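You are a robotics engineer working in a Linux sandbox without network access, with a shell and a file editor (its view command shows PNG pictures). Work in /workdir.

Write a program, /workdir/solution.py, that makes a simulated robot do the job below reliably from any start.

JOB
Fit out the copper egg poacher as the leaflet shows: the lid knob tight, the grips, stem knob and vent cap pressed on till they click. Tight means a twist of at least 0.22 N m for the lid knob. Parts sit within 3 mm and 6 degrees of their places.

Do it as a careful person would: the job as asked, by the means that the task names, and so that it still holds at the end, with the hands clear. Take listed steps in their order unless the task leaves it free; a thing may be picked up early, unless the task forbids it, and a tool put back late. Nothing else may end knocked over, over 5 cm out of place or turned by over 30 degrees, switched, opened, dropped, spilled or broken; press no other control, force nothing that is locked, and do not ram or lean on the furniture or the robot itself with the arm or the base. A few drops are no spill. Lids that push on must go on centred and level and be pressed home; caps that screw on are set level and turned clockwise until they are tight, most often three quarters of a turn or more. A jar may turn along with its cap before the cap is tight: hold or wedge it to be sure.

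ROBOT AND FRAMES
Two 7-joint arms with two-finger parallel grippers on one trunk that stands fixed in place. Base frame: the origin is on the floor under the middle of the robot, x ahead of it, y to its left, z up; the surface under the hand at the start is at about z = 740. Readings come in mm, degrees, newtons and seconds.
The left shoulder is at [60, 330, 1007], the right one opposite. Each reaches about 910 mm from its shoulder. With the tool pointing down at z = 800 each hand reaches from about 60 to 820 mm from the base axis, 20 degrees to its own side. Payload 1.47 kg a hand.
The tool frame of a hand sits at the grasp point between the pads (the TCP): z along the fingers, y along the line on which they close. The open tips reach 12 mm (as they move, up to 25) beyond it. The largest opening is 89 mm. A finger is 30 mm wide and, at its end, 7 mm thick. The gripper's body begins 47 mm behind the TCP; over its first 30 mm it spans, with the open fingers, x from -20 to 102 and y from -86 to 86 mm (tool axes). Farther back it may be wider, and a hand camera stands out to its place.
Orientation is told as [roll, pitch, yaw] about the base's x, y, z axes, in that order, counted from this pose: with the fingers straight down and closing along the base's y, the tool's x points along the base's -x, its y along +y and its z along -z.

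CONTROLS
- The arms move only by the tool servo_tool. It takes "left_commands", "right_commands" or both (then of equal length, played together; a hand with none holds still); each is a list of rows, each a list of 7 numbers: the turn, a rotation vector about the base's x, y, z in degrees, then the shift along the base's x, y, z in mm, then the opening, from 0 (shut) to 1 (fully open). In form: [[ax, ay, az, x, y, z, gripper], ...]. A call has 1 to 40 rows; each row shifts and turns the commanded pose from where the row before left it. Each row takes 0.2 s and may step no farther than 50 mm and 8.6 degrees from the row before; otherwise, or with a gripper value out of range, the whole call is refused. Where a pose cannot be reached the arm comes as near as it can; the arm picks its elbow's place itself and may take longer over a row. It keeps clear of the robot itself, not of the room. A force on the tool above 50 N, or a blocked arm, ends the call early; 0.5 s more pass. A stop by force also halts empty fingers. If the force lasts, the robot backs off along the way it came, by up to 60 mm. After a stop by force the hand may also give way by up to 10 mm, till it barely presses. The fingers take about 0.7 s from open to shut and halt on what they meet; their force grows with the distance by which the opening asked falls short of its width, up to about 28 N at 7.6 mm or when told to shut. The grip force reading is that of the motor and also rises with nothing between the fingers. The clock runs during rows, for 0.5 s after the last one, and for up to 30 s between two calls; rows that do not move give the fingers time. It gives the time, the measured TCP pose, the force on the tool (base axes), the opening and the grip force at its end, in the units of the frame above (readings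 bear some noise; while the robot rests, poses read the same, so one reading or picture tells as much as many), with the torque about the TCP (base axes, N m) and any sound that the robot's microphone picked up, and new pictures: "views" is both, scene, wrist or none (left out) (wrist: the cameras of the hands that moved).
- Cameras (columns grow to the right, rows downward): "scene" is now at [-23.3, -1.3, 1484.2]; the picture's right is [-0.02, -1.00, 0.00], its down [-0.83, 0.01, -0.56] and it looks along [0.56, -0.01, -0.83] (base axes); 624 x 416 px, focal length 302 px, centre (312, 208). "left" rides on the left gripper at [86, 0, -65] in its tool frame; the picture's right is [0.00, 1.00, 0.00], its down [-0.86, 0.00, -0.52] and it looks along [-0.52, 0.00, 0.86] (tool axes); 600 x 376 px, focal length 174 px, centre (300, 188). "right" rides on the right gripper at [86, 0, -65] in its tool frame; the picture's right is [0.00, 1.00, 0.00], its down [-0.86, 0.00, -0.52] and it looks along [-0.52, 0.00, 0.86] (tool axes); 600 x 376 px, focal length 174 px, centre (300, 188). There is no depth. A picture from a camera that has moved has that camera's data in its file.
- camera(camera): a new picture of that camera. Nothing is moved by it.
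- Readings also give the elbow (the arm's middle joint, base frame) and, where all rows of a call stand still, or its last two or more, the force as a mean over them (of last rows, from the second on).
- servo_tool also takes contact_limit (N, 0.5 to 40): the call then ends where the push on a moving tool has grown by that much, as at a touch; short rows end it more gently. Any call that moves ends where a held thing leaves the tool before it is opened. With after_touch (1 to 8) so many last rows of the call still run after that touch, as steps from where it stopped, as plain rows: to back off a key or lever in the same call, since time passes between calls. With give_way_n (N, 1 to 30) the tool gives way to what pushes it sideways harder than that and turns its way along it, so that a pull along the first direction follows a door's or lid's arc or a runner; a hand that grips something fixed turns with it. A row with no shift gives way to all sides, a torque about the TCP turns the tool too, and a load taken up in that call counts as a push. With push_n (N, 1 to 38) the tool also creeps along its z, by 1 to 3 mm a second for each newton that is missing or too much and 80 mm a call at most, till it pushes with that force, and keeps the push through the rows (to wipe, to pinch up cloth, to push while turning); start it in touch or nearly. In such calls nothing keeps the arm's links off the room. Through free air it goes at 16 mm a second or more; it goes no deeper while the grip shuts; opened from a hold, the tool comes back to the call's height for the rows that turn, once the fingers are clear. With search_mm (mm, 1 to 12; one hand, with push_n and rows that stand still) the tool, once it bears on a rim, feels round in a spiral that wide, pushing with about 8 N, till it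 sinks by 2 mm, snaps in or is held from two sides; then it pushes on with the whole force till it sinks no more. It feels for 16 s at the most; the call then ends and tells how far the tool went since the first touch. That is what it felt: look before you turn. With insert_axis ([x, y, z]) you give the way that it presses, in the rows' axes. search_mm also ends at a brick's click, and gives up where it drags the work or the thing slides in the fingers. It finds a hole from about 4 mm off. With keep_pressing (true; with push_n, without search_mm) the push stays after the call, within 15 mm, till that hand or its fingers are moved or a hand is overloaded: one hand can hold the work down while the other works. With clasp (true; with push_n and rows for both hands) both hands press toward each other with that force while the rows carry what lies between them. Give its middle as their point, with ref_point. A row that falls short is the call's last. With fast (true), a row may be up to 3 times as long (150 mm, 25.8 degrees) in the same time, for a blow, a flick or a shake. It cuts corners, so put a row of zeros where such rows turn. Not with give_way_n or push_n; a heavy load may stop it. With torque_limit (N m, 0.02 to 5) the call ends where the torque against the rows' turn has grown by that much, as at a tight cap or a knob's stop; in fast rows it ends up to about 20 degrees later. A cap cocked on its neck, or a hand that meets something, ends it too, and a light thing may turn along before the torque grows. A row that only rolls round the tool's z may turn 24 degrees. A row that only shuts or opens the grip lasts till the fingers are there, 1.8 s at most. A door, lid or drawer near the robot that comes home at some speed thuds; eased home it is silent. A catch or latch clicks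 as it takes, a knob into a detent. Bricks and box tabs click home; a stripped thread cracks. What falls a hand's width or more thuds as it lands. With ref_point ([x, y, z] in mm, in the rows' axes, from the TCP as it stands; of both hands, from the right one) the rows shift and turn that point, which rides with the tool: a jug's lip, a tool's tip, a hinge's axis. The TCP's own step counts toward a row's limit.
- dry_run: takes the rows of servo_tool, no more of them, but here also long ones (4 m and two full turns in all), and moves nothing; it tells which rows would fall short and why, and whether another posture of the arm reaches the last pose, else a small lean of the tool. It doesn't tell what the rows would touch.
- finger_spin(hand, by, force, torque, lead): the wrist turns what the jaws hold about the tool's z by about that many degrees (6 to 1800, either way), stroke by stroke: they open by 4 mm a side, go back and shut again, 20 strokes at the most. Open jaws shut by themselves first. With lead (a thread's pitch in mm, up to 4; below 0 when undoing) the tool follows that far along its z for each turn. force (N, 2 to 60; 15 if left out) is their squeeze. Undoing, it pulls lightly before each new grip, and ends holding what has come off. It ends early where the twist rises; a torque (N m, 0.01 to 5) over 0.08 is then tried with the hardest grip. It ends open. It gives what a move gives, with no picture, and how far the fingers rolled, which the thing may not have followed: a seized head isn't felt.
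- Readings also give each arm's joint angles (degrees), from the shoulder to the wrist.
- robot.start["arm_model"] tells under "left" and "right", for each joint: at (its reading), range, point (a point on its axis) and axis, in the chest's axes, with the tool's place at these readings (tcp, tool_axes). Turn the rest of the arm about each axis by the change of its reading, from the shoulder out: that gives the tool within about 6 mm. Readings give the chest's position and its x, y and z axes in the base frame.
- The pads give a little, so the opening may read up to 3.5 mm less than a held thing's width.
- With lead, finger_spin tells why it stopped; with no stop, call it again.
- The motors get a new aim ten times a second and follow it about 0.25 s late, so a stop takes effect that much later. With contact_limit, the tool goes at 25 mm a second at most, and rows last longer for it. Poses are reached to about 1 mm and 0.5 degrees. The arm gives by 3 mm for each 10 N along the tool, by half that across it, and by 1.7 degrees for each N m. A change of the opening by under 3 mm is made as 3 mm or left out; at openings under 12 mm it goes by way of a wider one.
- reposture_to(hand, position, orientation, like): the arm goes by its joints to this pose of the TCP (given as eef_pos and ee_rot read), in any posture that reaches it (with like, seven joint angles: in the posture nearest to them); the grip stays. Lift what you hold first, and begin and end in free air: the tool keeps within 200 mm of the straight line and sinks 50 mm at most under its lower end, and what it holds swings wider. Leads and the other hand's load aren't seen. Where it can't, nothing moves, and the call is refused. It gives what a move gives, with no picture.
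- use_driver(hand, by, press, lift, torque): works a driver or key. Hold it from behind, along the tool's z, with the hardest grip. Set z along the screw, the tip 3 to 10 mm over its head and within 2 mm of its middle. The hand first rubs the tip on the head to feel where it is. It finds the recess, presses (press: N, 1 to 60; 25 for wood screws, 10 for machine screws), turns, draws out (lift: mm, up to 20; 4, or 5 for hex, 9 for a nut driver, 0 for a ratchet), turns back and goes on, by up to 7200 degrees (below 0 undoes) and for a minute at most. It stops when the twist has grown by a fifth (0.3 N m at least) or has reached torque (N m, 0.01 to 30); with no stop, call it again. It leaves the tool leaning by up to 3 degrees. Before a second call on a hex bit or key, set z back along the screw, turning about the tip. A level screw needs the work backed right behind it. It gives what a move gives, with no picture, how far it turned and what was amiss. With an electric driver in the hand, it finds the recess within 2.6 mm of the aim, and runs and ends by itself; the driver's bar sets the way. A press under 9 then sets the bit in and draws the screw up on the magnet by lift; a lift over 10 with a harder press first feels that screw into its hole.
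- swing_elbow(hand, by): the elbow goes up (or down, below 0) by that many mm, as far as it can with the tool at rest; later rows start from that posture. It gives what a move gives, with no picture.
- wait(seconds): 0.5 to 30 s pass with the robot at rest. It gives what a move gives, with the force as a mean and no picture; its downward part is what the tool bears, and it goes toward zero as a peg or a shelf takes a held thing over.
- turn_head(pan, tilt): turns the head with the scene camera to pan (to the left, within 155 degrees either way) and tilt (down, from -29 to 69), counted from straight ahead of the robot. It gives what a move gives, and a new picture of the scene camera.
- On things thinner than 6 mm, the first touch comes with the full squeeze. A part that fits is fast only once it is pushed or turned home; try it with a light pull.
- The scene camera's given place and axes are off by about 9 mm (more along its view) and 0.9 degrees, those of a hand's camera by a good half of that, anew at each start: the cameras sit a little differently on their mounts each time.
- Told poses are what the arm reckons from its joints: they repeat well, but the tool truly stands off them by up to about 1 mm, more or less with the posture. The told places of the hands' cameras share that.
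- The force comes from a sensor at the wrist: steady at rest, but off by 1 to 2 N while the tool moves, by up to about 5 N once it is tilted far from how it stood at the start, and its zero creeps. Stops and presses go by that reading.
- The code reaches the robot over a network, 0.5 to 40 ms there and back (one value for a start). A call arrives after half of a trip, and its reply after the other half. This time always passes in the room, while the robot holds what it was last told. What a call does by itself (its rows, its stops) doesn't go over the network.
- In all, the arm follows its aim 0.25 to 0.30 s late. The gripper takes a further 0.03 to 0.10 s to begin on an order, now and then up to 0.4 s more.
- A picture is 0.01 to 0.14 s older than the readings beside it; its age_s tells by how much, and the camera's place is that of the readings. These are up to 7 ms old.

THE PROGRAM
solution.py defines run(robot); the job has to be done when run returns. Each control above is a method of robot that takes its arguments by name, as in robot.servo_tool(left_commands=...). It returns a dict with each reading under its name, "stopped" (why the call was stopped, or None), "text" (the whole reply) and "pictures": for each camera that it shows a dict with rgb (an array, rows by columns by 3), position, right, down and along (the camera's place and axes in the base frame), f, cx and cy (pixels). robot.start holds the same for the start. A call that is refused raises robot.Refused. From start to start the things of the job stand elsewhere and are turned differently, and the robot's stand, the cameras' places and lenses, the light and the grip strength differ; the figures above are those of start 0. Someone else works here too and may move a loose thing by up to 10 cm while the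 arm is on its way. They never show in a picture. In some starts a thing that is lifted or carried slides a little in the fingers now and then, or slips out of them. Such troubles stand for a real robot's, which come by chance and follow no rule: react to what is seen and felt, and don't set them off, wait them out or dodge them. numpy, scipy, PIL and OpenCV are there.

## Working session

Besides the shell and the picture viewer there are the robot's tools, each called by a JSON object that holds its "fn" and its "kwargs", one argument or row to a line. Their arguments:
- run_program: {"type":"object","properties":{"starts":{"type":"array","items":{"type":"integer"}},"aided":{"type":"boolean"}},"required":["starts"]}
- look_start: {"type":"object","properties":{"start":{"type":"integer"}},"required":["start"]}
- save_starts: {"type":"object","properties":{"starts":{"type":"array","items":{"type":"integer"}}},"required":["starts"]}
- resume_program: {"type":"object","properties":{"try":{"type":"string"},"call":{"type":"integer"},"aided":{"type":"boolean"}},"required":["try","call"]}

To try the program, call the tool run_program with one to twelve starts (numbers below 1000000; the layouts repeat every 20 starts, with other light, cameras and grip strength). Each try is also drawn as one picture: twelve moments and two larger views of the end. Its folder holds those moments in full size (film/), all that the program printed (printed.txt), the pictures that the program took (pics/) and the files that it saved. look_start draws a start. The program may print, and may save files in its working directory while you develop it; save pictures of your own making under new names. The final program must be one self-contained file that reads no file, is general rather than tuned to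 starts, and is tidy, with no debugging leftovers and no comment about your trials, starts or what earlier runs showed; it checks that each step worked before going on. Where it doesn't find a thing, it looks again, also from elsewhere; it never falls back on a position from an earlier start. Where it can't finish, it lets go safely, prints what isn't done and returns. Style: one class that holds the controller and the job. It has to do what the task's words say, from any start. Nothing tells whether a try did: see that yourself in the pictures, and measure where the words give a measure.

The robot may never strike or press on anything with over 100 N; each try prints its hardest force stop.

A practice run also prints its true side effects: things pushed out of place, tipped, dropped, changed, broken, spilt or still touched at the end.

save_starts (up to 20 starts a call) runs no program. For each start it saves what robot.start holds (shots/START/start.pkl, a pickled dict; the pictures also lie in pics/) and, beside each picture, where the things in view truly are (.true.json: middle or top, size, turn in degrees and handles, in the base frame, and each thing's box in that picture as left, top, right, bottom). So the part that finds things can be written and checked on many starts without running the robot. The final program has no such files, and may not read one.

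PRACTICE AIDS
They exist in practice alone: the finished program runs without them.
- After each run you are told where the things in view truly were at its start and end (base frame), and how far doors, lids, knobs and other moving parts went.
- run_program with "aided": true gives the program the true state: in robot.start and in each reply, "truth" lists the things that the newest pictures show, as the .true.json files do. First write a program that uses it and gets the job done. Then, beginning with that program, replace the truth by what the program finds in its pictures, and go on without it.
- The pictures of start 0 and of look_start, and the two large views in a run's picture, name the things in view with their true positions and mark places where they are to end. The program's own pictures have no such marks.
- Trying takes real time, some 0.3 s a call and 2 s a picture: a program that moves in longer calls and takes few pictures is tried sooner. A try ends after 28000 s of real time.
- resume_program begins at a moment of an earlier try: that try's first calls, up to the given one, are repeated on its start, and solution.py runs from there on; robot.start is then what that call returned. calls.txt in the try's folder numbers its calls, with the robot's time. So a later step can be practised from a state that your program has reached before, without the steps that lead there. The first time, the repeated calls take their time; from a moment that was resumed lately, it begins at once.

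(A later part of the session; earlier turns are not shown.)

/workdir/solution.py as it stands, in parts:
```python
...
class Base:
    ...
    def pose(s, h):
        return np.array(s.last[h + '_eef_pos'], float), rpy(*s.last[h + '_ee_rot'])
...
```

```bash
mkdir -p /workdir/src; cd /workdir/src; cat > 00_head.py <<'E'
"""Fits out the copper egg poacher as its leaflet shows.

Lengths are in mm and angles in degrees, in the robot's base frame.  A thing's
pose is (x, y, z of its underside, yaw).
"""
import math
from types import SimpleNamespace as Record

import cv2
import numpy as np
from scipy.ndimage import gaussian_filter1d, map_coordinates
from scipy.optimize import least_squares
from scipy.spatial.transform import Rotation

SIDES = {"left": 1, "right": -1}
TABLE = 740.0
FULL_OPEN = 88.8
UP = np.array([0.0, 0.0, 1.0])
FINGERS_DOWN = np.diag([-1.0, 1.0, -1.0])


def wrap(angle, period=360.0):
    return (angle + period / 2) % period - period / 2


def heading(angle):
    return np.array([math.cos(math.radians(angle)), math.sin(math.radians(angle)), 0.0])


def bearing(vector):
    return math.degrees(math.atan2(vector[1], vector[0]))


def apart(a, b):
    return math.hypot(a[0] - b[0], a[1] - b[1])


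def tool_axes(yaw, pitch=0.0, roll=0.0):
    return Rotation.from_euler("xyz", [roll, pitch, yaw], degrees=True).as_matrix() @ FINGERS_DOWN


def placed(points, pose):
    """Points of a thing's own frame in the base frame."""
    c, s, _ = heading(pose[3])
    return np.asarray(points, float) @ np.array([[c, s, 0], [-s, c, 0], [0, 0, 1]]) + pose[:3]


def fingertip(opening):
    """How far the fingertips reach beyond the TCP: the linkage swings them forward as it shuts."""
    return math.sqrt(55 ** 2 - (opening / 2 - 9) ** 2) - 30


def hand_outline(opening):
    """Points on the outside of a hand, in its tool frame."""
    tip, half = fingertip(opening), opening / 2
    finger = [(0, 0), (0, 7), (15, 7), (16, 13), (30, 13), (38, 21), (47, 31), (56, 41), (75, 41)]
    points = [(x, side * (half + out), tip - back)
              for side in (-1, 1) for back, out in finger for x in (-16, 0, 16)]
    points += [(x, y, -47) for x in (-20, 10, 40, 70, 102) for y in (-46, -15, 15, 46)]
    points += [(x, y, z) for x in (-42, 30, 106) for y in (-50, 0, 50) for z in (-80, -130)]
    points += [(*50 * heading(a)[:2], z) for a in range(0, 360, 45) for z in (-190, -260)]
    return np.array(points, float)


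E
cat > 10_motion.py <<'E'
class PoacherJob:
    """The controller of the robot and the job."""

    def __init__(self, robot):
        self.robot = robot
        self.now = robot.start
        self.arms = {hand: self.read_arm(hand) for hand in SIDES}
        self.opening = {hand: min(FULL_OPEN, self.width(hand)) for hand in SIDES}
        self.mounts = {camera: np.zeros(6) for camera in ("scene", *SIDES)}
        self.things = []
        self.leaflet = None
        self.held = {hand: None for hand in SIDES}

    # ------------------------------------------------------------------ readings

    def tcp(self, hand):
        return np.array(self.now[hand + "_eef_pos"], float)

    def yaw(self, hand):
        return self.now[hand + "_ee_rot"][2]

    def axes(self, hand):
        roll, pitch, yaw = self.now[hand + "_ee_rot"]
        return tool_axes(yaw, pitch, roll)

    def width(self, hand):
        return self.now[hand + "_grip_width"]

    def joints(self, hand):
        return np.array(self.now[hand + "_joint angles"], float)

    # ---------------------------------------------------------------- kinematics

    def read_arm(self, hand):
        model = self.robot.start["arm_model"][hand]
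        chest = np.array(self.robot.start["chest position"])
        axis = np.array(model["axis"])
        axis /= np.linalg.norm(axis, axis=1)[:, None]
        return Record(at=np.array(model["at"]), axis=axis, point=np.array(model["point"]) + chest,
                      cross=np.array([np.cross(np.eye(3), a) for a in axis]), range=np.array(model["range"]),
                      tcp=np.array(model["tcp"]) + chest, tool=np.array(model["tool_axes"]).T)

    def forward(self, hand, joints):
        """The TCP, the tool's axes, and a point and the axis of each joint."""
        arm = self.arms[hand]
        turn, shift, points, axes = np.eye(3), np.zeros(3), [], []
        for axis, point, cross, angle in zip(arm.axis, arm.point, arm.cross, np.radians(joints - arm.at)):
            points.append(turn @ point + shift)
            axes.append(turn @ axis)
            step = np.eye(3) + math.sin(angle) * cross + (1 - math.cos(angle)) * cross @ cross
            shift = shift + turn @ (point - step @ point)
            turn = turn @ step
        return turn @ arm.tcp + shift, turn @ arm.tool, np.array(points), np.array(axes)

    def posture(self, hand, place, yaw, pitch=0.0, roll_limit=150.0):
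        """Joint angles for a pose with the elbow straight up, or None if it isn't well within reach."""
        arm, side, goal = self.arms[hand], SIDES[hand], tool_axes(yaw, pitch)
        azimuth = bearing(place - arm.point[0])
        joints = np.array([-side * azimuth, 0, 0, 130, 0, 45, wrap(side * (yaw - azimuth) - 180)])
        moving = [0, 1, 3, 4, 5, 6]
        for _ in range(25):
            tcp, tool, points, axes = self.forward(hand, joints)
            error = np.r_[place - tcp, 150 * np.cross(tool.T, goal.T).sum(0)]
            if np.abs(error).max() < 0.2:
                joints[6] = wrap(joints[6])
                within = np.all((joints >= arm.range[:, 0]) & (joints <= arm.range[:, 1]))
                return joints if within and 38 <= joints[3] <= 177 and abs(joints[6]) <= roll_limit else None
            jacobian = np.radians(np.vstack([np.cross(axes, tcp - points).T, 300 * axes.T]))[:, moving]
            step = np.linalg.solve(jacobian.T @ jacobian + 1e-3 * np.eye(6), jacobian.T @ error)
            joints[moving] += step * min(1.0, 25 / np.abs(step).max())
        return None

    # ----------------------------------------------------------------- clearance

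    def links(self, hand, joints):
        """Spheres (x, y, z, radius) that cover an arm from its foot to its hand."""
        tcp, tool, points, _ = self.forward(hand, joints)
        foot = np.r_[points[0][:2], TABLE]
        chain = [(foot, points[0], 70), (points[0], points[3], 75), (points[3], points[5], 60),
                 (points[6], tcp + tool @ [25, 0, -50], 90)]
        return np.array([np.r_[a + share * (b - a), radius]
                         for a, b, radius in chain for share in np.linspace(0, 1, 6)])

    def room(self, points, skip=()):
        """How far each point is from the leaflet and from the things on the table."""
        gaps = np.full(len(points), 500.0)
        posts = [np.c_[placed(thing.kind.posts[:, :3], thing.pose), thing.kind.posts[:, 3]]
                 for thing in self.things if not any(thing is other for other in skip)]
        if posts:
            posts = np.vstack(posts)
            offset = points[:, None] - posts[:, :3]
            gaps = np.maximum(np.hypot(offset[..., 0], offset[..., 1]) - posts[:, 3], offset[..., 2]).min(1)
        if self.leaflet is not None:
            offset = points - self.leaflet[:3]
            behind, across = offset @ heading(self.leaflet[3]), offset @ heading(self.leaflet[3] + 90)
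            before = offset[:, 2] * math.sin(LEAFLET.lean) - behind * math.cos(LEAFLET.lean)
            outside = [np.abs(across) - LEAFLET.width / 2, offset[:, 2] - LEAFLET.top, before, behind - LEAFLET.depth]
            gaps = np.minimum(gaps, np.max(outside, 0) - LEAFLET.margin)
        return gaps

    def clearance(self, hand, joints, opening=None, skip=()):
        """The least gap between an arm, with what it holds, and everything else."""
        tcp, tool, _, _ = self.forward(hand, joints)
        outline = hand_outline(self.opening[hand] if opening is None else opening)
        load = self.held[hand]
        if load is not None:
            outline, skip = np.vstack([outline, load.outline]), (*skip, load.thing)
        outline = tcp + outline @ tool.T
        own = self.links(hand, joints)
        other = next(self.links(name, self.joints(name)) for name in SIDES if name != hand)
        spheres = np.vstack([own[:6], other])
        to_arms = np.linalg.norm(outline[:, None] - spheres[:, :3], axis=2) - spheres[:, 3]
        between = np.linalg.norm(own[6:18, None, :3] - other[:, :3], axis=2) - own[6:18, 3:] - other[:, 3]
        forearm = self.room(own[12:18, :3], skip) - own[12:18, 3]
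        return min(self.room(outline, skip).min(), to_arms.min(), between.min(), forearm.min())

    # -------------------------------------------------------------------- motion

    def servo(self, hand, shift=(0, 0, 0), turn=(0, 0, 0), opening=None, step=20.0, rest=0, **options):
        """Shifts and turns a hand in even rows; tells why the robot stopped, if it did."""
        if opening is not None:
            self.opening[hand] = opening
        grip = min(1.0, self.opening[hand] / FULL_OPEN)
        count = max(1, math.ceil(np.linalg.norm(shift) / step), math.ceil(np.linalg.norm(turn) / 8))
        row = [*(float(value) / count for value in (*turn, *shift)), grip]
        rows = [row] * count + [[0.0] * 6 + [grip]] * rest
        self.now = self.robot.servo_tool(**{hand + "_commands": rows}, **options)
        return self.now["stopped"]

    def settle(self, hand, place, yaw, pitch=0.0, within=0.3):
        """Takes out what is left of the hand's error by small corrections."""
        for _ in range(6):
            shift = place - self.tcp(hand)
            turn = Rotation.from_matrix(tool_axes(yaw, pitch) @ self.axes(hand).T).as_rotvec(degrees=True)
            if math.hypot(shift[0], shift[1]) <= within and abs(shift[2]) < 1 and np.abs(turn).max() < 0.4:
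                return
            if self.servo(hand, shift, turn, rest=1):
                raise RuntimeError(f"the {hand} hand was stopped: {self.now['stopped']}")

    def swing(self, hand, joints):
        """Goes to a posture by the joints."""
        tcp, tool, _, _ = self.forward(hand, joints)
        orientation = Rotation.from_matrix(tool @ FINGERS_DOWN).as_euler("xyz", degrees=True)
        self.now = self.robot.reposture_to(hand=hand, position=tcp.tolist(), orientation=orientation.tolist(),
                                           like=joints.tolist())
        if self.now["stopped"]:
            raise RuntimeError(f"the {hand} arm was stopped: {self.now['stopped']}")

    def way_is_clear(self, hand, stations, skip):
        """Whether the arm keeps its distance all along a chain of postures."""
        first, last = (self.clearance(hand, stations[i], skip=skip) for i in (0, -1))
        start, goal = (self.forward(hand, stations[i])[0] for i in (0, -1))
        for a, b in zip(stations, stations[1:]):
            length = np.linalg.norm(self.forward(hand, a)[0] - self.forward(hand, b)[0])
            for share in np.linspace(0, 1, 3 + int(length / 30 + abs(a[6] - b[6]) / 15))[1:]:
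                joints = a + share * (b - a)
                tcp = self.forward(hand, joints)[0]
                needed = min(18.0, first - 2 + apart(tcp, start) / 4, last - 2 + apart(tcp, goal) / 4)
                if self.clearance(hand, joints, skip=skip) < needed or tcp[2] < min(start[2], goal[2]) - 15:
                    return False
        return True

    def travel(self, hand, place, yaw, pitch=0.0, skip=()):
        """Goes through free air to a pose, by the lowest way that is clear."""
        goal = self.posture(hand, place, yaw, pitch, roll_limit=172)
        if goal is None:
            raise RuntimeError(f"the {hand} hand can't reach {np.round(place)}")
        here, start, shoulder = self.tcp(hand), self.joints(hand), self.arms[hand].point[0]

        def station(over, height, like, reach=690.0):
            """The posture at a height over a point, drawn within the arm's reach."""
            azimuth = bearing(over - shoulder)
            spot = shoulder + np.clip(apart(over, shoulder), 250, reach) * heading(azimuth)
            joints = self.posture(hand, np.r_[spot[:2], height], azimuth + 180)
            return None if joints is None else np.r_[joints[:6], like[6]]

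        routes = [[]]
        for height in (850, 880, 910, 940, 980, 1080):
            for reach in (690, 560, 430):
                rise = station(here, max(height, here[2]), start, reach)
                fall = station(place, max(height, place[2]), goal, reach)
                routes += [[rise], [fall], [rise, fall]]
        for route in routes:
            if all(joints is not None for joints in route) and self.way_is_clear(hand, [start, *route, goal], skip):
                for joints in (*route, goal):
                    if np.abs(joints - self.joints(hand)).max() > 0.3:
                        self.swing(hand, joints)
                return
        raise RuntimeError(f"there is no clear way for the {hand} hand")

    def park(self, hand):
        """Takes an arm out of the way of the other one and of the head camera."""
        place = self.arms[hand].point[0] + [240, 70 * SIDES[hand], 70]
        if np.linalg.norm(self.tcp(hand) - place) > 20:
            self.travel(hand, place, 120 * SIDES[hand])

E
cat > ../w/dev_collect.py <<'E'

LEAFLET = Record(width=420.0, top=265.0, depth=195.0, lean=math.radians(30), margin=12.0)
import pickle
def run(robot):
    j = PoacherJob(robot); log = []
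    def snap(cam, tag):
        o = robot.camera(camera=cam); pic = dict(o['pictures'][cam]); pic.update(tag=tag, cam=cam, truth=o.get('truth'), state={k: v for k, v in j.now.items() if k not in ('pictures', 'arm_model', 'truth')}); log.append(pic); return pic
    for h in SIDES: j.park(h)
    T = {t['name']: t for t in snap('scene', 'scene')['truth']}
    if 'leaflet' in T:
        t = T['leaflet']; a = t['yaw'] + 90; j.leaflet = np.r_[np.array(t['centre'][:2]) - 96 * heading(a)[:2], TABLE, a]
    pan = np.array(T['copper pan']['centre']); print('leaflet', j.leaflet, 'pan', pan)
    for h, s in SIDES.items():
        sh = j.arms[h].point[0]
        for tag, p, rolls in (('half', np.array([pan[0] - 70, pan[1] + 290 * s, 1000]), (-135, -45, 45, 135)), ('pan', np.array([pan[0] - 30, pan[1], 930]), (120, 0, -120))):
            az = bearing(p - sh); p[:2] = (sh + min(apart(p, sh), 640) * heading(az))[:2]
            for r in rolls:
                j.travel(h, p, az + 180 + s * r); snap(h, f'{h}-{tag}{r}')
                print(h, tag, r, j.now['t'], (j.tcp(h) - p).round(1), j.joints(h))
        if s == 1:
            for d in ([0, 0, 0], [3, 2, 0], [3.4, 2, 0], [3.4, 1.5, -20], [3, 1, -40]):
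                t = j.now['t']; j.settle(h, p + d, az + 180 + s * r); print('settle', round(j.now['t'] - t, 1), (j.tcp(h) - p - d).round(2), j.now[h + '_ee_rot'])
        j.park(h)
    pickle.dump(log, open('log.pkl', 'wb'))
E
cd ..; cat src/00_head.py src/10_motion.py w/dev_collect.py > solution.py
```

```text
(no output)
```

{"fn": "run_program", "kwargs": {
  "starts": [0,9],
  "aided": true
}}

```text
start 0: the program ran to its end; ended at 64 s after 51 calls; force stops 0; side effects: none; picture: runs/016_start0/film.png
truly, at the start (base frame, mm): copper pan middle [486.0, -44.0, 773.0], turned -90.0 degrees; cup rack middle [617.0, 385.0, 752.0], turned 114.0 degrees; egg cup middle [386.0, 163.0, 761.0], turned 164.0 degrees; egg cup middle [457.0, 321.0, 761.0], turned -9.0 degrees; egg cup middle [347.0, 315.0, 761.0], turned -47.0 degrees; egg cup middle [548.0, 138.0, 761.0], turned -40.0 degrees; copper lid middle [522.0, -398.0, 762.0], turned -100.0 degrees; brass knob collar middle [522.0, -232.0, 744.0], turned -102.0 degrees; side grip middle [297.0, -28.0, 747.0], turned -169.0 degrees; side grip middle [341.0, -160.0, 747.0], turned 143.0 degrees; stem knob middle [366.0, -5.0, 747.0], turned -38.0 degrees; lid knob middle [357.0, -334.0, 753.0], turned -94.0 degrees; vent cap middle [451.0, -214.0, 747.0], turned 8.0 degrees; leaflet middle [720.0, -20.0, 873.0], turned -94.0 degrees
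truly, at the end (base frame, mm): copper pan middle [486.0, -44.0, 773.0], turned -90.0 degrees; cup rack middle [617.0, 385.0, 752.0], turned 114.0 degrees; egg cup middle [386.0, 163.0, 761.0], turned 164.0 degrees; egg cup middle [457.0, 321.0, 761.0], turned -9.0 degrees; egg cup middle [347.0, 315.0, 761.0], turned -47.0 degrees; egg cup middle [548.0, 138.0, 761.0], turned -40.0 degrees; copper lid middle [522.0, -398.0, 762.0], turned -100.0 degrees; brass knob collar middle [522.0, -232.0, 744.0], turned -102.0 degrees; side grip middle [297.0, -28.0, 747.0], turned -169.0 degrees; side grip middle [341.0, -160.0, 747.0], turned 143.0 degrees; stem knob middle [366.0, -5.0, 747.0], turned -38.0 degrees; lid knob middle [357.0, -334.0, 753.0], turned -94.0 degrees; vent cap middle [451.0, -214.0, 747.0], turned 8.0 degrees
leaflet None pan [486. -44. 773.]
left half -135 7.1 [-0.1 -0.1  0.1] [ 1.330e+01 -2.110e+01 -1.000e-01  1.324e+02  1.000e-01  6.900e+01
 -1.352e+02]
left half -45 9.7 [-0.2  0.  -0.3] [ 12.6 -21.3   0.6 132.7   0.4  68.6 -45.4]
left half 45 12.3 [ 0.1 -0.1  0. ] [ 12.1 -21.3   1.  132.7   0.5  68.5  44.5]
left half 135 14.9 [ 0.4  0.1 -0.1] [ 12.1 -21.3   1.1 132.7   0.3  68.5 134.9]
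left pan 120 16.6 [ 0.1 -0.2 -0.1] [ 42.7  16.3   0.8 102.4  -0.2  61.6 120.1]
left pan 0 19.8 [-0.3  0.2  0.3] [ 39.6  15.9   4.4 103.   -1.7  61.1   1.1]
left pan -120 22.9 [-0.4 -0.1 -0.1] [  42.    16.     1.6  102.9   -0.5   61.2 -119.6]
settle 2.9 [-0.2  0.1  0.6] [0.0, 0.0, 16.7]
settle 1.0 [-0.1  0.1 -0.7] [0.1, 0.0, 16.7]
settle 5.7 [-0.6  0.1  0.9] [-0.4, 0.2, 16.7]
settle 2.1 [-0.  -0.1 -0.9] [0.2, 0.1, 16.7]
settle 5.6 [ 0.3  0.9 -0.3] [0.0, 0.0, 16.7]
right half -135 44.4 [-0.2 -0.3 -0.1] [   0.9  -23.3   -1.3  134.3   -0.7   69.  -134.5]
right half -45 47.0 [-0.4 -0.2 -0.2] [ -0.8 -23.2   0.2 134.2   0.   69.1 -45.1]
right half 45 49.6 [-0.3  0.1  0.3] [ -2.5 -23.3   1.5 134.2   0.9  69.1  44.5]
right half 135 52.2 [-0.4 -0.3  0.4] [ -2.3 -23.4   1.4 134.3   0.6  69.  134.5]
right pan 120 54.5 [ 0.1 -0.4 -0.2] [ 27.6   5.6   8.5 116.7  -1.1  57.7 120.9]
right pan 0 58.5 [ 0.2 -0.2  0.5] [ 30.4   5.7   5.6 116.4  -0.6  57.9   0.6]
right pan -120 61.6 [ 0.  -0.2  0.3] [  32.4    5.6    3.6  116.5   -0.4   57.8 -119.7]

start 9: the program ran to its end; ended at 70 s after 54 calls; force stops 0; side effects: none; picture: runs/016_start9/film.png
truly, at the start (base frame, mm): copper pan middle [720.0, 99.0, 773.0], turned 178.0 degrees; cup rack middle [710.0, 318.0, 752.0], turned -79.0 degrees; egg cup middle [501.0, 421.0, 761.0], turned 89.0 degrees; egg cup middle [524.0, 275.0, 761.0], turned 87.0 degrees; egg cup middle [501.0, 516.0, 761.0], turned -22.0 degrees; egg cup middle [519.0, 155.0, 761.0], turned 56.0 degrees; copper lid middle [715.0, -225.0, 762.0], turned 70.0 degrees; brass knob collar middle [476.0, -153.0, 744.0], turned 2.0 degrees; side grip middle [522.0, 73.0, 747.0], turned 85.0 degrees; side grip middle [509.0, -98.0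, 747.0], turned 98.0 degrees; stem knob middle [740.0, 460.0, 747.0], turned -4.0 degrees; lid knob middle [550.0, -424.0, 753.0], turned -51.0 degrees; vent cap middle [565.0, -349.0, 747.0], turned -27.0 degrees
truly, at the end (base frame, mm): copper pan middle [720.0, 99.0, 773.0], turned 178.0 degrees; cup rack middle [710.0, 318.0, 752.0], turned -79.0 degrees; egg cup middle [501.0, 421.0, 761.0], turned 89.0 degrees; egg cup middle [524.0, 275.0, 761.0], turned 87.0 degrees; egg cup middle [501.0, 516.0, 761.0], turned -22.0 degrees; egg cup middle [519.0, 155.0, 761.0], turned 56.0 degrees; copper lid middle [715.0, -225.0, 762.0], turned 70.0 degrees; brass knob collar middle [476.0, -153.0, 744.0], turned 2.0 degrees; side grip middle [522.0, 73.0, 747.0], turned 85.0 degrees; side grip middle [509.0, -98.0, 747.0], turned 98.0 degrees; lid knob middle [550.0, -424.0, 753.0], turned -51.0 degrees; vent cap middle [565.0, -349.0, 747.0], turned -27.0 degrees; stitched buffing mop middle [630.0, -690.0, 1111.0], turned -150.0 degrees
leaflet None pan [720.  99. 773.]
left half -135 7.5 [ 0.   0.  -0.5] [  -5.6   23.7   -0.2   80.3    0.2   75.9 -135. ]
left half -45 10.1 [-0.3 -0.4 -0.6] [ -4.6  23.6  -1.4  80.5   0.5  75.8 -45.3]
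left half 45 12.8 [-0.5  0.  -0.3] [-4.8 23.7 -1.2 80.3  0.5 76.1 44.6]
left half 135 15.4 [-0.5 -0.3 -0.1] [ -3.2  23.6  -3.3  80.4   1.5  76.  134.2]
left pan 120 17.6 [-0.   1.   0.2] [ 20.1  36.    0.   72.7   0.   71.5 120.1]
left pan 0 21.6 [ 0.1 -0.2  0.1] [19.5 36.   1.  72.6 -0.7 71.4  0.4]
left pan -120 24.9 [ 0.3 -0.3 -0.3] [  18.8   35.9    2.    72.9   -1.3   71.1 -119.2]
settle 5.8 [ 0.77 -0.14  0.5 ] [0.1, 0.0, 39.7]
settle 5.8 [0.57 0.06 0.3 ] [0.1, 0.0, 39.7]
settle 0.0 [0.17 0.06 0.3 ] [0.1, 0.0, 39.7]
settle 3.1 [-0.03 -0.24  0.3 ] [0.3, 0.2, 39.7]
settle 6.0 [ 0.47 -0.04  0.  ] [-0.1, 0.0, 40.0]
right half -135 51.3 [-0.2 -0.6  0.8] [  11.7   26.8    2.2   75.5   -1.1   77.8 -134.4]
right half -45 54.7 [ 0.3  0.  -0.1] [ 14.8  27.1  -2.3  75.3   1.3  77.8 -45.9]
right half 45 57.3 [-0.2  0.3  0. ] [14.9 26.7 -2.2 75.9  1.2 77.4 44.4]
right half 135 60.0 [ 0.   0.2 -0.1] [ 14.7  26.7  -2.   75.8   0.8  77.4 134.4]
right pan 120 61.2 [0.1 0.3 0.1] [ 3.44e+01  3.61e+01 -2.00e-01  7.26e+01  1.00e-01  7.13e+01  1.20e+02]
right pan 0 64.5 [-0.1 -0.2  0.1] [33.5 36.   1.1 72.8 -0.7 71.2  0.3]
right pan -120 67.7 [ 0.3 -0.2 -0.3] [  33.8   36.     0.6   72.8   -0.3   71.2 -119.9]
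```

```bash
cd /workdir; cat > w/dev_x.py <<'E'

LEAFLET = Record(width=420.0, top=265.0, depth=195.0, lean=math.radians(30), margin=12.0)
np.set_printoptions(suppress=True, precision=1, linewidth=200)
def run(robot):
    j = PoacherJob(robot)
    for h in SIDES: j.park(h)
    for h, p, yaw in (('left', np.array([450., 0, 880]), 100), ('right', np.array([560., 20, 880]), -100)):
        j.travel(h, p, yaw); cmd = j.tcp(h)
        def say(tag): print(tag, round(j.now['t'], 1), 'cmd', cmd - p, 'got', j.tcp(h) - p, 'err', j.tcp(h) - cmd, j.now[h + '_ee_rot'], j.joints(h))
        def rows(rs, tag):
            nonlocal cmd
            j.now = robot.servo_tool(**{h + '_commands': [[0, 0, 0, *map(float, r), 1] for r in rs]}); cmd = cmd + np.sum(rs, 0); say(tag)
        say('start'); Z = [0, 0, 0]
        rows([Z], 'zero'); rows([Z] * 5, 'zero5')
        for k in range(6): rows([[0.3, 0, 0]], 'x+.3')
        j.now = robot.wait(seconds=2); say('wait')
        for k in range(6): rows([[-0.3, 0, 0]], 'x-.3')
        for k in range(6): rows([[0, 0.3, 0]], 'y+.3')
        for k in range(4): rows([[0, 0, 6], [0, 0, -3], [0, 0, -3]], 'bob')
        for k in range(6): rows([[0.3, 0, 6], [0, 0, -3], [0, 0, -3]], 'bobx')
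        for k in range(6): rows([[0, -0.3, 6], [0, 0, -3], [0, 0, -3]], 'boby')
        for k in range(6): rows([[0, 0, -2]], 'down')
        for k in range(3): rows([[0, 0, -2]] * 4, 'down8')
        j.park(h)
E
cat src/00_head.py src/10_motion.py w/dev_x.py > solution.py
```

```text
(no output)
```

{"fn": "run_program", "kwargs": {
  "starts": [4],
  "aided": true
}}

```text
start 4: the program ran to its end; ended at 109 s after 98 calls; force stops 0; side effects: none; picture: runs/017_start4/film.png
truly, at the start (base frame, mm): copper pan middle [438.0, 90.0, 773.0], turned -83.0 degrees; cup rack middle [504.0, 347.0, 752.0], turned 78.0 degrees; egg cup middle [260.0, 481.0, 761.0], turned -19.0 degrees; egg cup middle [250.0, 394.0, 761.0], turned -7.0 degrees; egg cup middle [305.0, 578.0, 761.0], turned 100.0 degrees; egg cup middle [354.0, 333.0, 761.0], turned 104.0 degrees; copper lid middle [468.0, -185.0, 762.0], turned 157.0 degrees; brass knob collar middle [289.0, -150.0, 744.0], turned -89.0 degrees; side grip middle [252.0, 257.0, 747.0], turned -164.0 degrees; side grip middle [272.0, 154.0, 747.0], turned 165.0 degrees; stem knob middle [321.0, 263.0, 747.0], turned 117.0 degrees; lid knob middle [317.0, -377.0, 753.0], turned 93.0 degrees; vent cap middle [224.0, -232.0, 747.0], turned 39.0 degrees; leaflet middle [727.0, 92.0, 873.0], turned -88.0 degrees
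truly, at the end (base frame, mm): copper pan middle [438.0, 90.0, 773.0], turned -83.0 degrees; cup rack middle [504.0, 347.0, 752.0], turned 78.0 degrees; egg cup middle [260.0, 481.0, 761.0], turned -19.0 degrees; egg cup middle [250.0, 394.0, 761.0], turned -7.0 degrees; egg cup middle [305.0, 578.0, 761.0], turned 100.0 degrees; egg cup middle [354.0, 333.0, 761.0], turned 104.0 degrees; copper lid middle [468.0, -185.0, 762.0], turned 157.0 degrees; brass knob collar middle [289.0, -150.0, 744.0], turned -89.0 degrees; side grip middle [252.0, 257.0, 747.0], turned -164.0 degrees; side grip middle [272.0, 154.0, 747.0], turned 165.0 degrees; stem knob middle [321.0, 263.0, 747.0], turned 117.0 degrees; lid knob middle [317.0, -377.0, 753.0], turned 93.0 degrees; vent cap middle [224.0, -232.0, 747.0], turned 39.0 degrees
87.3  -0.8  60.7 -44.5]
bobx 88.4 cmd [ 1.2  1.7 -0.1] got [ 1.6  1.2 -0.1] err [ 0.4 -0.5  0. ] [-0.2, 0.1, -100.0] [ 33.6  32.1   1.7  87.3  -0.8  60.7 -44.5]
bobx 89.6 cmd [ 1.5  1.7 -0.1] got [1.9 1.4 0.2] err [ 0.4 -0.3  0.3] [-0.2, 0.1, -100.0] [ 33.5  32.1   1.8  87.2  -0.8  60.7 -44.5]
bobx 90.8 cmd [ 1.8  1.7 -0.1] got [ 1.8  1.4 -0.1] err [ 0.  -0.3  0. ] [-0.2, 0.1, -100.0] [ 33.5  32.1   1.9  87.2  -0.9  60.7 -44.5]
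boby 92.0 cmd [ 1.8  1.4 -0.1] got [2.  1.5 0.2] err [0.2 0.1 0.3] [-0.2, 0.1, -100.0] [ 33.4  32.1   1.9  87.2  -0.9  60.7 -44.5]
boby 93.2 cmd [ 1.8  1.1 -0.1] got [2.  1.6 0.2] err [0.2 0.5 0.3] [-0.2, 0.1, -100.0] [ 33.4  32.2   2.   87.1  -0.9  60.8 -44.5]
boby 94.3 cmd [ 1.8  0.8 -0.1] got [ 1.6  0.8 -0.5] err [-0.2  0.  -0.4] [-0.2, 0.1, -100.0] [ 33.3  32.1   2.   87.4  -1.   60.6 -44.5]
boby 95.5 cmd [ 1.8  0.5 -0.1] got [ 1.9  1.  -0.1] err [0.1 0.5 0. ] [-0.2, 0.1, -100.0] [ 33.3  32.1   2.1  87.3  -1.   60.7 -44.5]
boby 96.7 cmd [ 1.8  0.2 -0.1] got [ 1.8  0.7 -0.1] err [0.  0.5 0. ] [-0.2, 0.1, -100.0] [ 33.2  32.1   2.1  87.4  -1.   60.7 -44.5]
boby 97.9 cmd [ 1.8 -0.1 -0.1] got [1.7 0.4 0. ] err [-0.1  0.5  0.1] [-0.2, 0.1, -100.0] [ 33.1  32.    2.2  87.5  -1.   60.6 -44.5]
down 98.7 cmd [ 1.8 -0.1 -2.1] got [ 1.6 -0.3 -2.5] err [-0.2 -0.2 -0.4] [-0.2, 0.1, -100.0] [ 33.1  32.1   2.2  87.7  -1.1  60.3 -44.5]
down 99.4 cmd [ 1.8 -0.1 -4.1] got [ 1.7 -0.2 -4.6] err [-0.1 -0.1 -0.5] [-0.2, 0.1, -100.0] [ 33.1  32.2   2.2  87.9  -1.1  60.  -44.5]
down 100.2 cmd [ 1.8 -0.1 -6.1] got [ 1.8 -0.1 -6.4] err [ 0.   0.  -0.3] [-0.2, 0.1, -100.0] [ 33.1  32.4   2.2  87.9  -1.1  59.8 -44.5]
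down 101.0 cmd [ 1.8 -0.1 -8.1] got [ 1.9  0.1 -8.1] err [0.1 0.2 0. ] [-0.2, 0.1, -100.0] [ 33.1  32.5   2.2  88.   -1.1  59.6 -44.5]
down 101.8 cmd [  1.8  -0.1 -10.1] got [  2.3   0.1 -10.2] err [ 0.5  0.2 -0.1] [-0.2, 0.1, -100.0] [ 33.1  32.7   2.2  88.1  -1.1  59.3 -44.5]
down 102.6 cmd [  1.8  -0.1 -12.1] got [  2.2   0.2 -12.4] err [ 0.4  0.3 -0.3] [-0.2, 0.1, -100.0] [ 33.1  32.8   2.2  88.2  -1.1  59.  -44.5]
down8 104.0 cmd [  1.8  -0.1 -20.1] got [  2.    0.  -19.7] err [0.2 0.1 0.4] [-0.2, 0.2, -100.0] [ 33.   33.3   2.2  88.8  -1.2  58.  -44.4]
down8 105.3 cmd [  1.8  -0.1 -28.1] got [  2.    0.1 -28.4] err [ 0.2  0.2 -0.3] [-0.2, 0.1, -100.0] [ 33.   34.    2.3  89.2  -1.2  57.  -44.4]
down8 106.7 cmd [  1.8  -0.1 -36.1] got [  2.4  -0.4 -35.9] err [ 0.6 -0.3  0.2] [-0.2, 0.1, -100.0] [ 34.8  34.5   0.   89.6   0.3  55.9 -45.4]
```

```bash
cd /workdir; head -42 runs/017_start4/printed.txt | cut -c1-170; sed -n 43,64p runs/017_start4/printed.txt | cut -c1-170
```

```text
start 7.9 cmd [0.5 0.8 0. ] got [0.5 0.8 0. ] err [0. 0. 0.] [0.0, 0.1, 100.2] [ 37.9  13.3   2.3 115.3  -0.6  51.3 -39.3]
zero 9.5 cmd [0.5 0.8 0. ] got [-0.5 -0.3 -0.1] err [-1.  -1.1 -0.1] [0.0, 0.1, 100.2] [ 38.   13.4   2.4 115.3  -0.7  51.3 -39.1]
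zero5 11.1 cmd [0.5 0.8 0. ] got [-0.4 -0.2 -0.1] err [-0.9 -1.  -0.1] [0.0, 0.1, 100.2] [ 38.   13.4   2.4 115.3  -0.7  51.3 -39.1]
x+.3 11.8 cmd [0.8 0.8 0. ] got [-0.4 -0.2 -0.1] err [-1.2 -1.  -0.1] [0.0, 0.1, 100.2] [ 38.   13.4   2.4 115.3  -0.7  51.3 -39.1]
x+.3 12.6 cmd [1.1 0.8 0. ] got [ 0.9 -0.1 -0.2] err [-0.2 -0.9 -0.2] [0.0, 0.1, 100.2] [ 37.9  13.5   2.4 115.1  -0.6  51.3 -39.2]
x+.3 13.4 cmd [1.4 0.8 0. ] got [ 0.8 -0.2 -0.2] err [-0.6 -1.  -0.2] [0.0, 0.1, 100.2] [ 38.   13.5   2.4 115.1  -0.6  51.3 -39.2]
x+.3 14.2 cmd [1.7 0.8 0. ] got [ 0.8 -0.2 -0.2] err [-0.9 -1.  -0.2] [0.0, 0.1, 100.2] [ 38.   13.5   2.4 115.1  -0.6  51.3 -39.2]
x+.3 15.0 cmd [2.  0.8 0. ] got [ 1.9  0.1 -0.1] err [-0.1 -0.7 -0.1] [0.0, 0.1, 100.2] [ 37.9  13.6   2.3 115.   -0.6  51.4 -39.3]
x+.3 15.7 cmd [2.3 0.8 0. ] got [ 1.9  0.  -0.2] err [-0.4 -0.8 -0.2] [0.0, 0.1, 100.2] [ 37.9  13.6   2.3 115.   -0.6  51.4 -39.3]
wait 18.3 cmd [2.3 0.8 0. ] got [ 1.9  0.  -0.1] err [-0.4 -0.8 -0.1] [0.0, 0.1, 100.2] [ 37.9  13.6   2.3 115.   -0.6  51.4 -39.3]
x-.3 19.1 cmd [2.  0.8 0. ] got [ 1.9  0.  -0.1] err [-0.1 -0.8 -0.1] [0.0, 0.1, 100.2] [ 37.9  13.6   2.3 115.   -0.6  51.4 -39.3]
x-.3 19.8 cmd [1.7 0.8 0. ] got [ 1.   0.1 -0.1] err [-0.7 -0.7 -0.1] [0.0, 0.1, 100.2] [ 37.9  13.5   2.4 115.1  -0.6  51.3 -39.2]
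x-.3 20.6 cmd [1.4 0.8 0. ] got [0.9 0.  0. ] err [-0.5 -0.8  0. ] [0.0, 0.1, 100.2] [ 37.9  13.5   2.4 115.1  -0.7  51.3 -39.2]
x-.3 21.4 cmd [1.1 0.8 0. ] got [0.9 0.  0. ] err [-0.2 -0.8  0. ] [0.0, 0.1, 100.2] [ 37.9  13.5   2.4 115.1  -0.7  51.3 -39.2]
x-.3 22.2 cmd [0.8 0.8 0. ] got [0.9 0.  0. ] err [ 0.1 -0.8  0. ] [0.0, 0.1, 100.2] [ 37.9  13.5   2.4 115.1  -0.7  51.3 -39.2]
x-.3 22.9 cmd [0.5 0.8 0. ] got [-0.5 -0.5 -0.2] err [-1.  -1.3 -0.2] [0.0, 0.1, 100.2] [ 38.   13.4   2.4 115.3  -0.7  51.3 -39.1]
y+.3 23.7 cmd [0.5 1.1 0. ] got [-0.4 -0.4 -0.2] err [-0.9 -1.5 -0.2] [0.0, 0.1, 100.2] [ 38.   13.4   2.4 115.3  -0.7  51.3 -39.1]
y+.3 24.5 cmd [0.5 1.4 0. ] got [-0.2  0.9  0. ] err [-0.7 -0.5  0. ] [0.0, 0.1, 100.2] [ 37.9  13.2   2.4 115.5  -0.6  51.2 -39.2]
y+.3 25.3 cmd [0.5 1.7 0. ] got [-0.3  0.8  0. ] err [-0.8 -0.9  0. ] [0.0, 0.1, 100.2] [ 37.9  13.2   2.4 115.5  -0.6  51.2 -39.2]
y+.3 26.1 cmd [0.5 2.  0. ] got [-0.3  0.8  0. ] err [-0.8 -1.2  0. ] [0.0, 0.1, 100.2] [ 37.9  13.2   2.4 115.5  -0.6  51.2 -39.2]
y+.3 26.9 cmd [0.5 2.3 0. ] got [-0.4  1.8 -0.2] err [-0.9 -0.5 -0.2] [0.0, 0.1, 100.2] [ 37.9  13.1   2.4 115.7  -0.6  51.2 -39.2]
y+.3 27.6 cmd [0.5 2.6 0. ] got [-0.5  1.7 -0.1] err [-1.  -0.9 -0.1] [0.0, 0.1, 100.2] [ 37.9  13.1   2.4 115.7  -0.6  51.2 -39.2]
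bob 28.8 cmd [0.5 2.6 0. ] got [0.3 1.6 0.3] err [-0.2 -1.   0.3] [0.0, 0.1, 100.2] [ 37.8  13.2   2.4 115.4  -0.6  51.3 -39.3]
bob 30.0 cmd [0.5 2.6 0. ] got [0.2 1.7 0.5] err [-0.3 -0.9  0.5] [0.0, 0.1, 100.2] [ 37.7  13.2   2.5 115.5  -0.7  51.4 -39.3]
bob 31.2 cmd [0.5 2.6 0. ] got [0.1 2.  0.6] err [-0.4 -0.6  0.6] [0.0, 0.1, 100.2] [ 37.7  13.1   2.5 115.5  -0.7  51.3 -39.3]
bob 32.4 cmd [0.5 2.6 0. ] got [ 0.3  1.8 -0.1] err [-0.2 -0.8 -0.1] [0.0, 0.1, 100.2] [ 37.6  13.2   2.6 115.5  -0.7  51.3 -39.3]
bobx 33.5 cmd [0.8 2.6 0. ] got [0.3 1.8 0. ] err [-0.5 -0.8  0. ] [0.0, 0.1, 100.2] [ 37.6  13.2   2.6 115.5  -0.7  51.3 -39.3]
bobx 34.7 cmd [1.1 2.6 0. ] got [ 0.5  1.7 -0.1] err [-0.6 -0.9 -0.1] [0.0, 0.1, 100.2] [ 37.5  13.3   2.7 115.4  -0.7  51.3 -39.2]
bobx 35.9 cmd [1.4 2.6 0. ] got [ 0.9  1.8 -0.2] err [-0.5 -0.8 -0.2] [0.0, 0.1, 100.2] [ 37.4  13.3   2.7 115.4  -0.7  51.3 -39.3]
bobx 37.1 cmd [1.7 2.6 0. ] got [1.  1.8 0. ] err [-0.7 -0.8  0. ] [0.0, 0.1, 100.2] [ 37.3  13.3   2.8 115.4  -0.8  51.3 -39.3]
bobx 38.2 cmd [2.  2.6 0. ] got [ 1.1  1.7 -0.2] err [-0.9 -0.9 -0.2] [0.0, 0.0, 100.2] [ 37.3  13.4   2.8 115.3  -0.8  51.3 -39.3]
bobx 39.4 cmd [2.3 2.6 0. ] got [1.4 1.5 0.2] err [-0.9 -1.1  0.2] [0.0, 0.1, 100.2] [ 37.2  13.4   2.9 115.2  -0.8  51.4 -39.3]
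boby 40.6 cmd [2.3 2.3 0. ] got [1.6 1.4 0.2] err [-0.7 -0.9  0.2] [0.0, 0.1, 100.2] [ 37.2  13.4   3.  115.2  -0.8  51.4 -39.2]
boby 41.8 cmd [2.3 2.  0. ] got [ 1.6  0.9 -0.1] err [-0.7 -1.1 -0.1] [0.0, 0.1, 100.2] [ 37.2  13.5   3.  115.1  -0.9  51.3 -39.2]
boby 43.0 cmd [2.3 1.7 0. ] got [ 1.9  0.7 -0.1] err [-0.4 -1.  -0.1] [0.0, 0.1, 100.2] [ 37.1  13.5   3.1 115.1  -0.9  51.4 -39.2]
boby 44.1 cmd [2.3 1.4 0. ] got [1.8 0.7 0.1] err [-0.5 -0.7  0.1] [0.0, 0.1, 100.2] [ 37.1  13.5   3.2 115.1  -0.9  51.4 -39.1]
boby 45.3 cmd [2.3 1.1 0. ] got [1.7 0.1 0.2] err [-0.6 -1.   0.2] [0.0, 0.1, 100.2] [ 37.   13.6   3.2 115.   -0.9  51.4 -39.1]
boby 46.5 cmd [2.3 0.8 0. ] got [1.5 0.2 0.2] err [-0.8 -0.6  0.2] [0.0, 0.1, 100.2] [ 37.   13.5   3.3 115.   -0.9  51.4 -39.1]
down 47.3 cmd [ 2.3  0.8 -2. ] got [ 1.4  0.2 -2.1] err [-0.9 -0.6 -0.1] [0.0, 0.1, 100.2] [ 37.   13.7   3.3 115.2  -1.   51.1 -39. ]
down 48.1 cmd [ 2.3  0.8 -4. ] got [ 1.5  0.1 -4.1] err [-0.8 -0.7 -0.1] [0.0, 0.1, 100.2] [ 37.   13.9   3.3 115.3  -1.   50.8 -39. ]
down 48.9 cmd [ 2.3  0.8 -6. ] got [ 1.8 -0.  -6.1] err [-0.5 -0.8 -0.1] [0.0, 0.1, 100.2] [ 37.   14.1   3.3 115.4  -1.   50.5 -39. ]
down 49.6 cmd [ 2.3  0.8 -8. ] got [ 1.5  0.  -8.2] err [-0.8 -0.8 -0.2] [0.0, 0.1, 100.2] [ 37.   14.3   3.3 115.5  -1.   50.2 -39. ]
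down 50.4 cmd [  2.3   0.8 -10. ] got [  1.5   0.1 -10.5] err [-0.8 -0.7 -0.5] [0.0, 0.0, 100.2] [ 36.9  14.5   3.3 115.6  -1.   49.9 -39. ]
down 51.2 cmd [  2.3   0.8 -12. ] got [  1.6   0.1 -12.3] err [-0.7 -0.7 -0.3] [0.0, 0.0, 100.2] [ 36.9  14.7   3.3 115.7  -1.1  49.6 -39. ]
down8 52.6 cmd [  2.3   0.8 -20. ] got [  1.9  -0.3 -20.2] err [-0.4 -1.1 -0.2] [0.0, 0.1, 100.2] [ 36.9  15.4   3.4 116.1  -1.1  48.5 -38.9]
down8 54.0 cmd [  2.3   0.8 -28. ] got [  2.   -0.3 -28.2] err [-0.3 -1.1 -0.2] [0.0, 0.1, 100.2] [ 36.9  16.2   3.4 116.5  -1.2  47.3 -38.8]
down8 55.4 cmd [  2.3   0.8 -36. ] got [  1.7  -0.  -36.3] err [-0.6 -0.8 -0.3] [0.0, 0.0, 100.2] [ 36.9  17.    3.4 116.9  -1.3  46.1 -38.8]
start 60.0 cmd [ 0.  -0.1 -0.1] got [ 0.  -0.1 -0.1] err [0. 0. 0.] [-0.2, 0.0, -100.1] [ 34.   31.8   1.2  87.8  -0.5  60.6 -44.7]
zero 60.8 cmd [ 0.  -0.1 -0.1] got [ 0.1 -0.1  0.3] err [0.1 0.  0.4] [-0.2, 0.1, -100.0] [ 33.9  31.7   1.3  88.   -0.5  60.4 -44.7]
zero5 62.4 cmd [ 0.  -0.1 -0.1] got [ 0.  -0.1  0.3] err [0.  0.  0.4] [-0.2, 0.1, -100.0] [ 33.9  31.7   1.3  87.9  -0.5  60.4 -44.7]
x+.3 63.1 cmd [ 0.3 -0.1 -0.1] got [ 0.  -0.1  0.4] err [-0.3  0.   0.5] [-0.2, 0.1, -100.0] [ 33.9  31.7   1.3  87.9  -0.5  60.4 -44.7]
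x+.3 63.9 cmd [ 0.6 -0.1 -0.1] got [ 0.  -0.1  0.4] err [-0.6  0.   0.5] [-0.2, 0.1, -100.0] [ 33.9  31.7   1.3  87.9  -0.5  60.4 -44.7]
x+.3 64.7 cmd [ 0.9 -0.1 -0.1] got [1.4 0.2 0.1] err [0.5 0.3 0.2] [-0.2, 0.1, -100.0] [ 33.9  31.9   1.3  87.6  -0.5  60.5 -44.8]
x+.3 65.5 cmd [ 1.2 -0.1 -0.1] got [1.3 0.3 0.3] err [0.1 0.4 0.4] [-0.2, 0.1, -100.0] [ 33.9  31.8   1.3  87.7  -0.5  60.5 -44.8]
x+.3 66.3 cmd [ 1.5 -0.1 -0.1] got [1.3 0.3 0.3] err [-0.2  0.4  0.4] [-0.2, 0.1, -100.0] [ 33.9  31.8   1.3  87.7  -0.5  60.5 -44.8]
x+.3 67.1 cmd [ 1.8 -0.1 -0.1] got [ 2.2  0.1 -0.2] err [ 0.4  0.2 -0.1] [-0.2, 0.1, -100.0] [ 33.8  32.1   1.3  87.3  -0.5  60.7 -44.8]
wait 69.6 cmd [ 1.8 -0.1 -0.1] got [ 2.2  0.2 -0.1] err [0.4 0.3 0. ] [-0.2, 0.1, -100.0] [ 33.8  32.    1.3  87.4  -0.5  60.6 -44.8]
x-.3 70.4 cmd [ 1.5 -0.1 -0.1] got [1.  0.2 0. ] err [-0.5  0.3  0.1] [-0.2, 0.2, -100.0] [ 33.9  31.8   1.3  87.7  -0.5  60.5 -44.8]
x-.3 71.2 cmd [ 1.2 -0.1 -0.1] got [ 1.1  0.1 -0.1] err [-0.1  0.2  0. ] [-0.2, 0.1, -100.0] [ 33.9  31.9   1.3  87.7  -0.5  60.5 -44.8]
x-.3 72.0 cmd [ 0.9 -0.1 -0.1] got [ 1.1  0.1 -0.1] err [0.2 0.2 0. ] [-0.2, 0.1, -100.0] [ 33.9  31.9   1.3  87.7  -0.5  60.5 -44.8]
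x-.3 72.7 cmd [ 0.6 -0.1 -0.1] got [ 1.1  0.1 -0.1] err [0.5 0.2 0. ] [-0.2, 0.1, -100.0] [ 33.9  31.9   1.3  87.7  -0.5  60.5 -44.8]
x-.3 73.5 cmd [ 0.3 -0.1 -0.1] got [0.2 0.  0.4] err [-0.1  0.1  0.5] [-0.2, 0.2, -100.0] [ 33.9  31.6   1.3  88.   -0.5  60.4 -44.7]
x-.3 74.3 cmd [ 0.  -0.1 -0.1] got [0.2 0.  0.2] err [0.2 0.1 0.3] [-0.2, 0.1, -100.0] [ 33.9  31.7   1.3  88.   -0.5  60.4 -44.7]
y+.3 75.1 cmd [ 0.   0.2 -0.1] got [ 0.2 -0.1  0.2] err [ 0.2 -0.3  0.3] [-0.2, 0.1, -100.0] [ 33.9  31.7   1.3  88.   -0.5  60.4 -44.7]
```

```bash
cd /workdir; python - <<'E'
s=open('w/dev_collect.py').read()
import re
s=s.replace("                print(h, tag, r, j.now['t'], (j.tcp(h) - p).round(1), j.joints(h))\n","")
a=s.index("        if s == 1:"); b=s.index("        j.park(h)\n    pickle")
s=s[:a]+s[b:]
s=s.replace("; print('leaflet', j.leaflet, 'pan', pan)","")
open('w/dev_collect.py','w').write(s)
E
cat src/00_head.py src/10_motion.py w/dev_collect.py > solution.py
```

```text
(no output)
```

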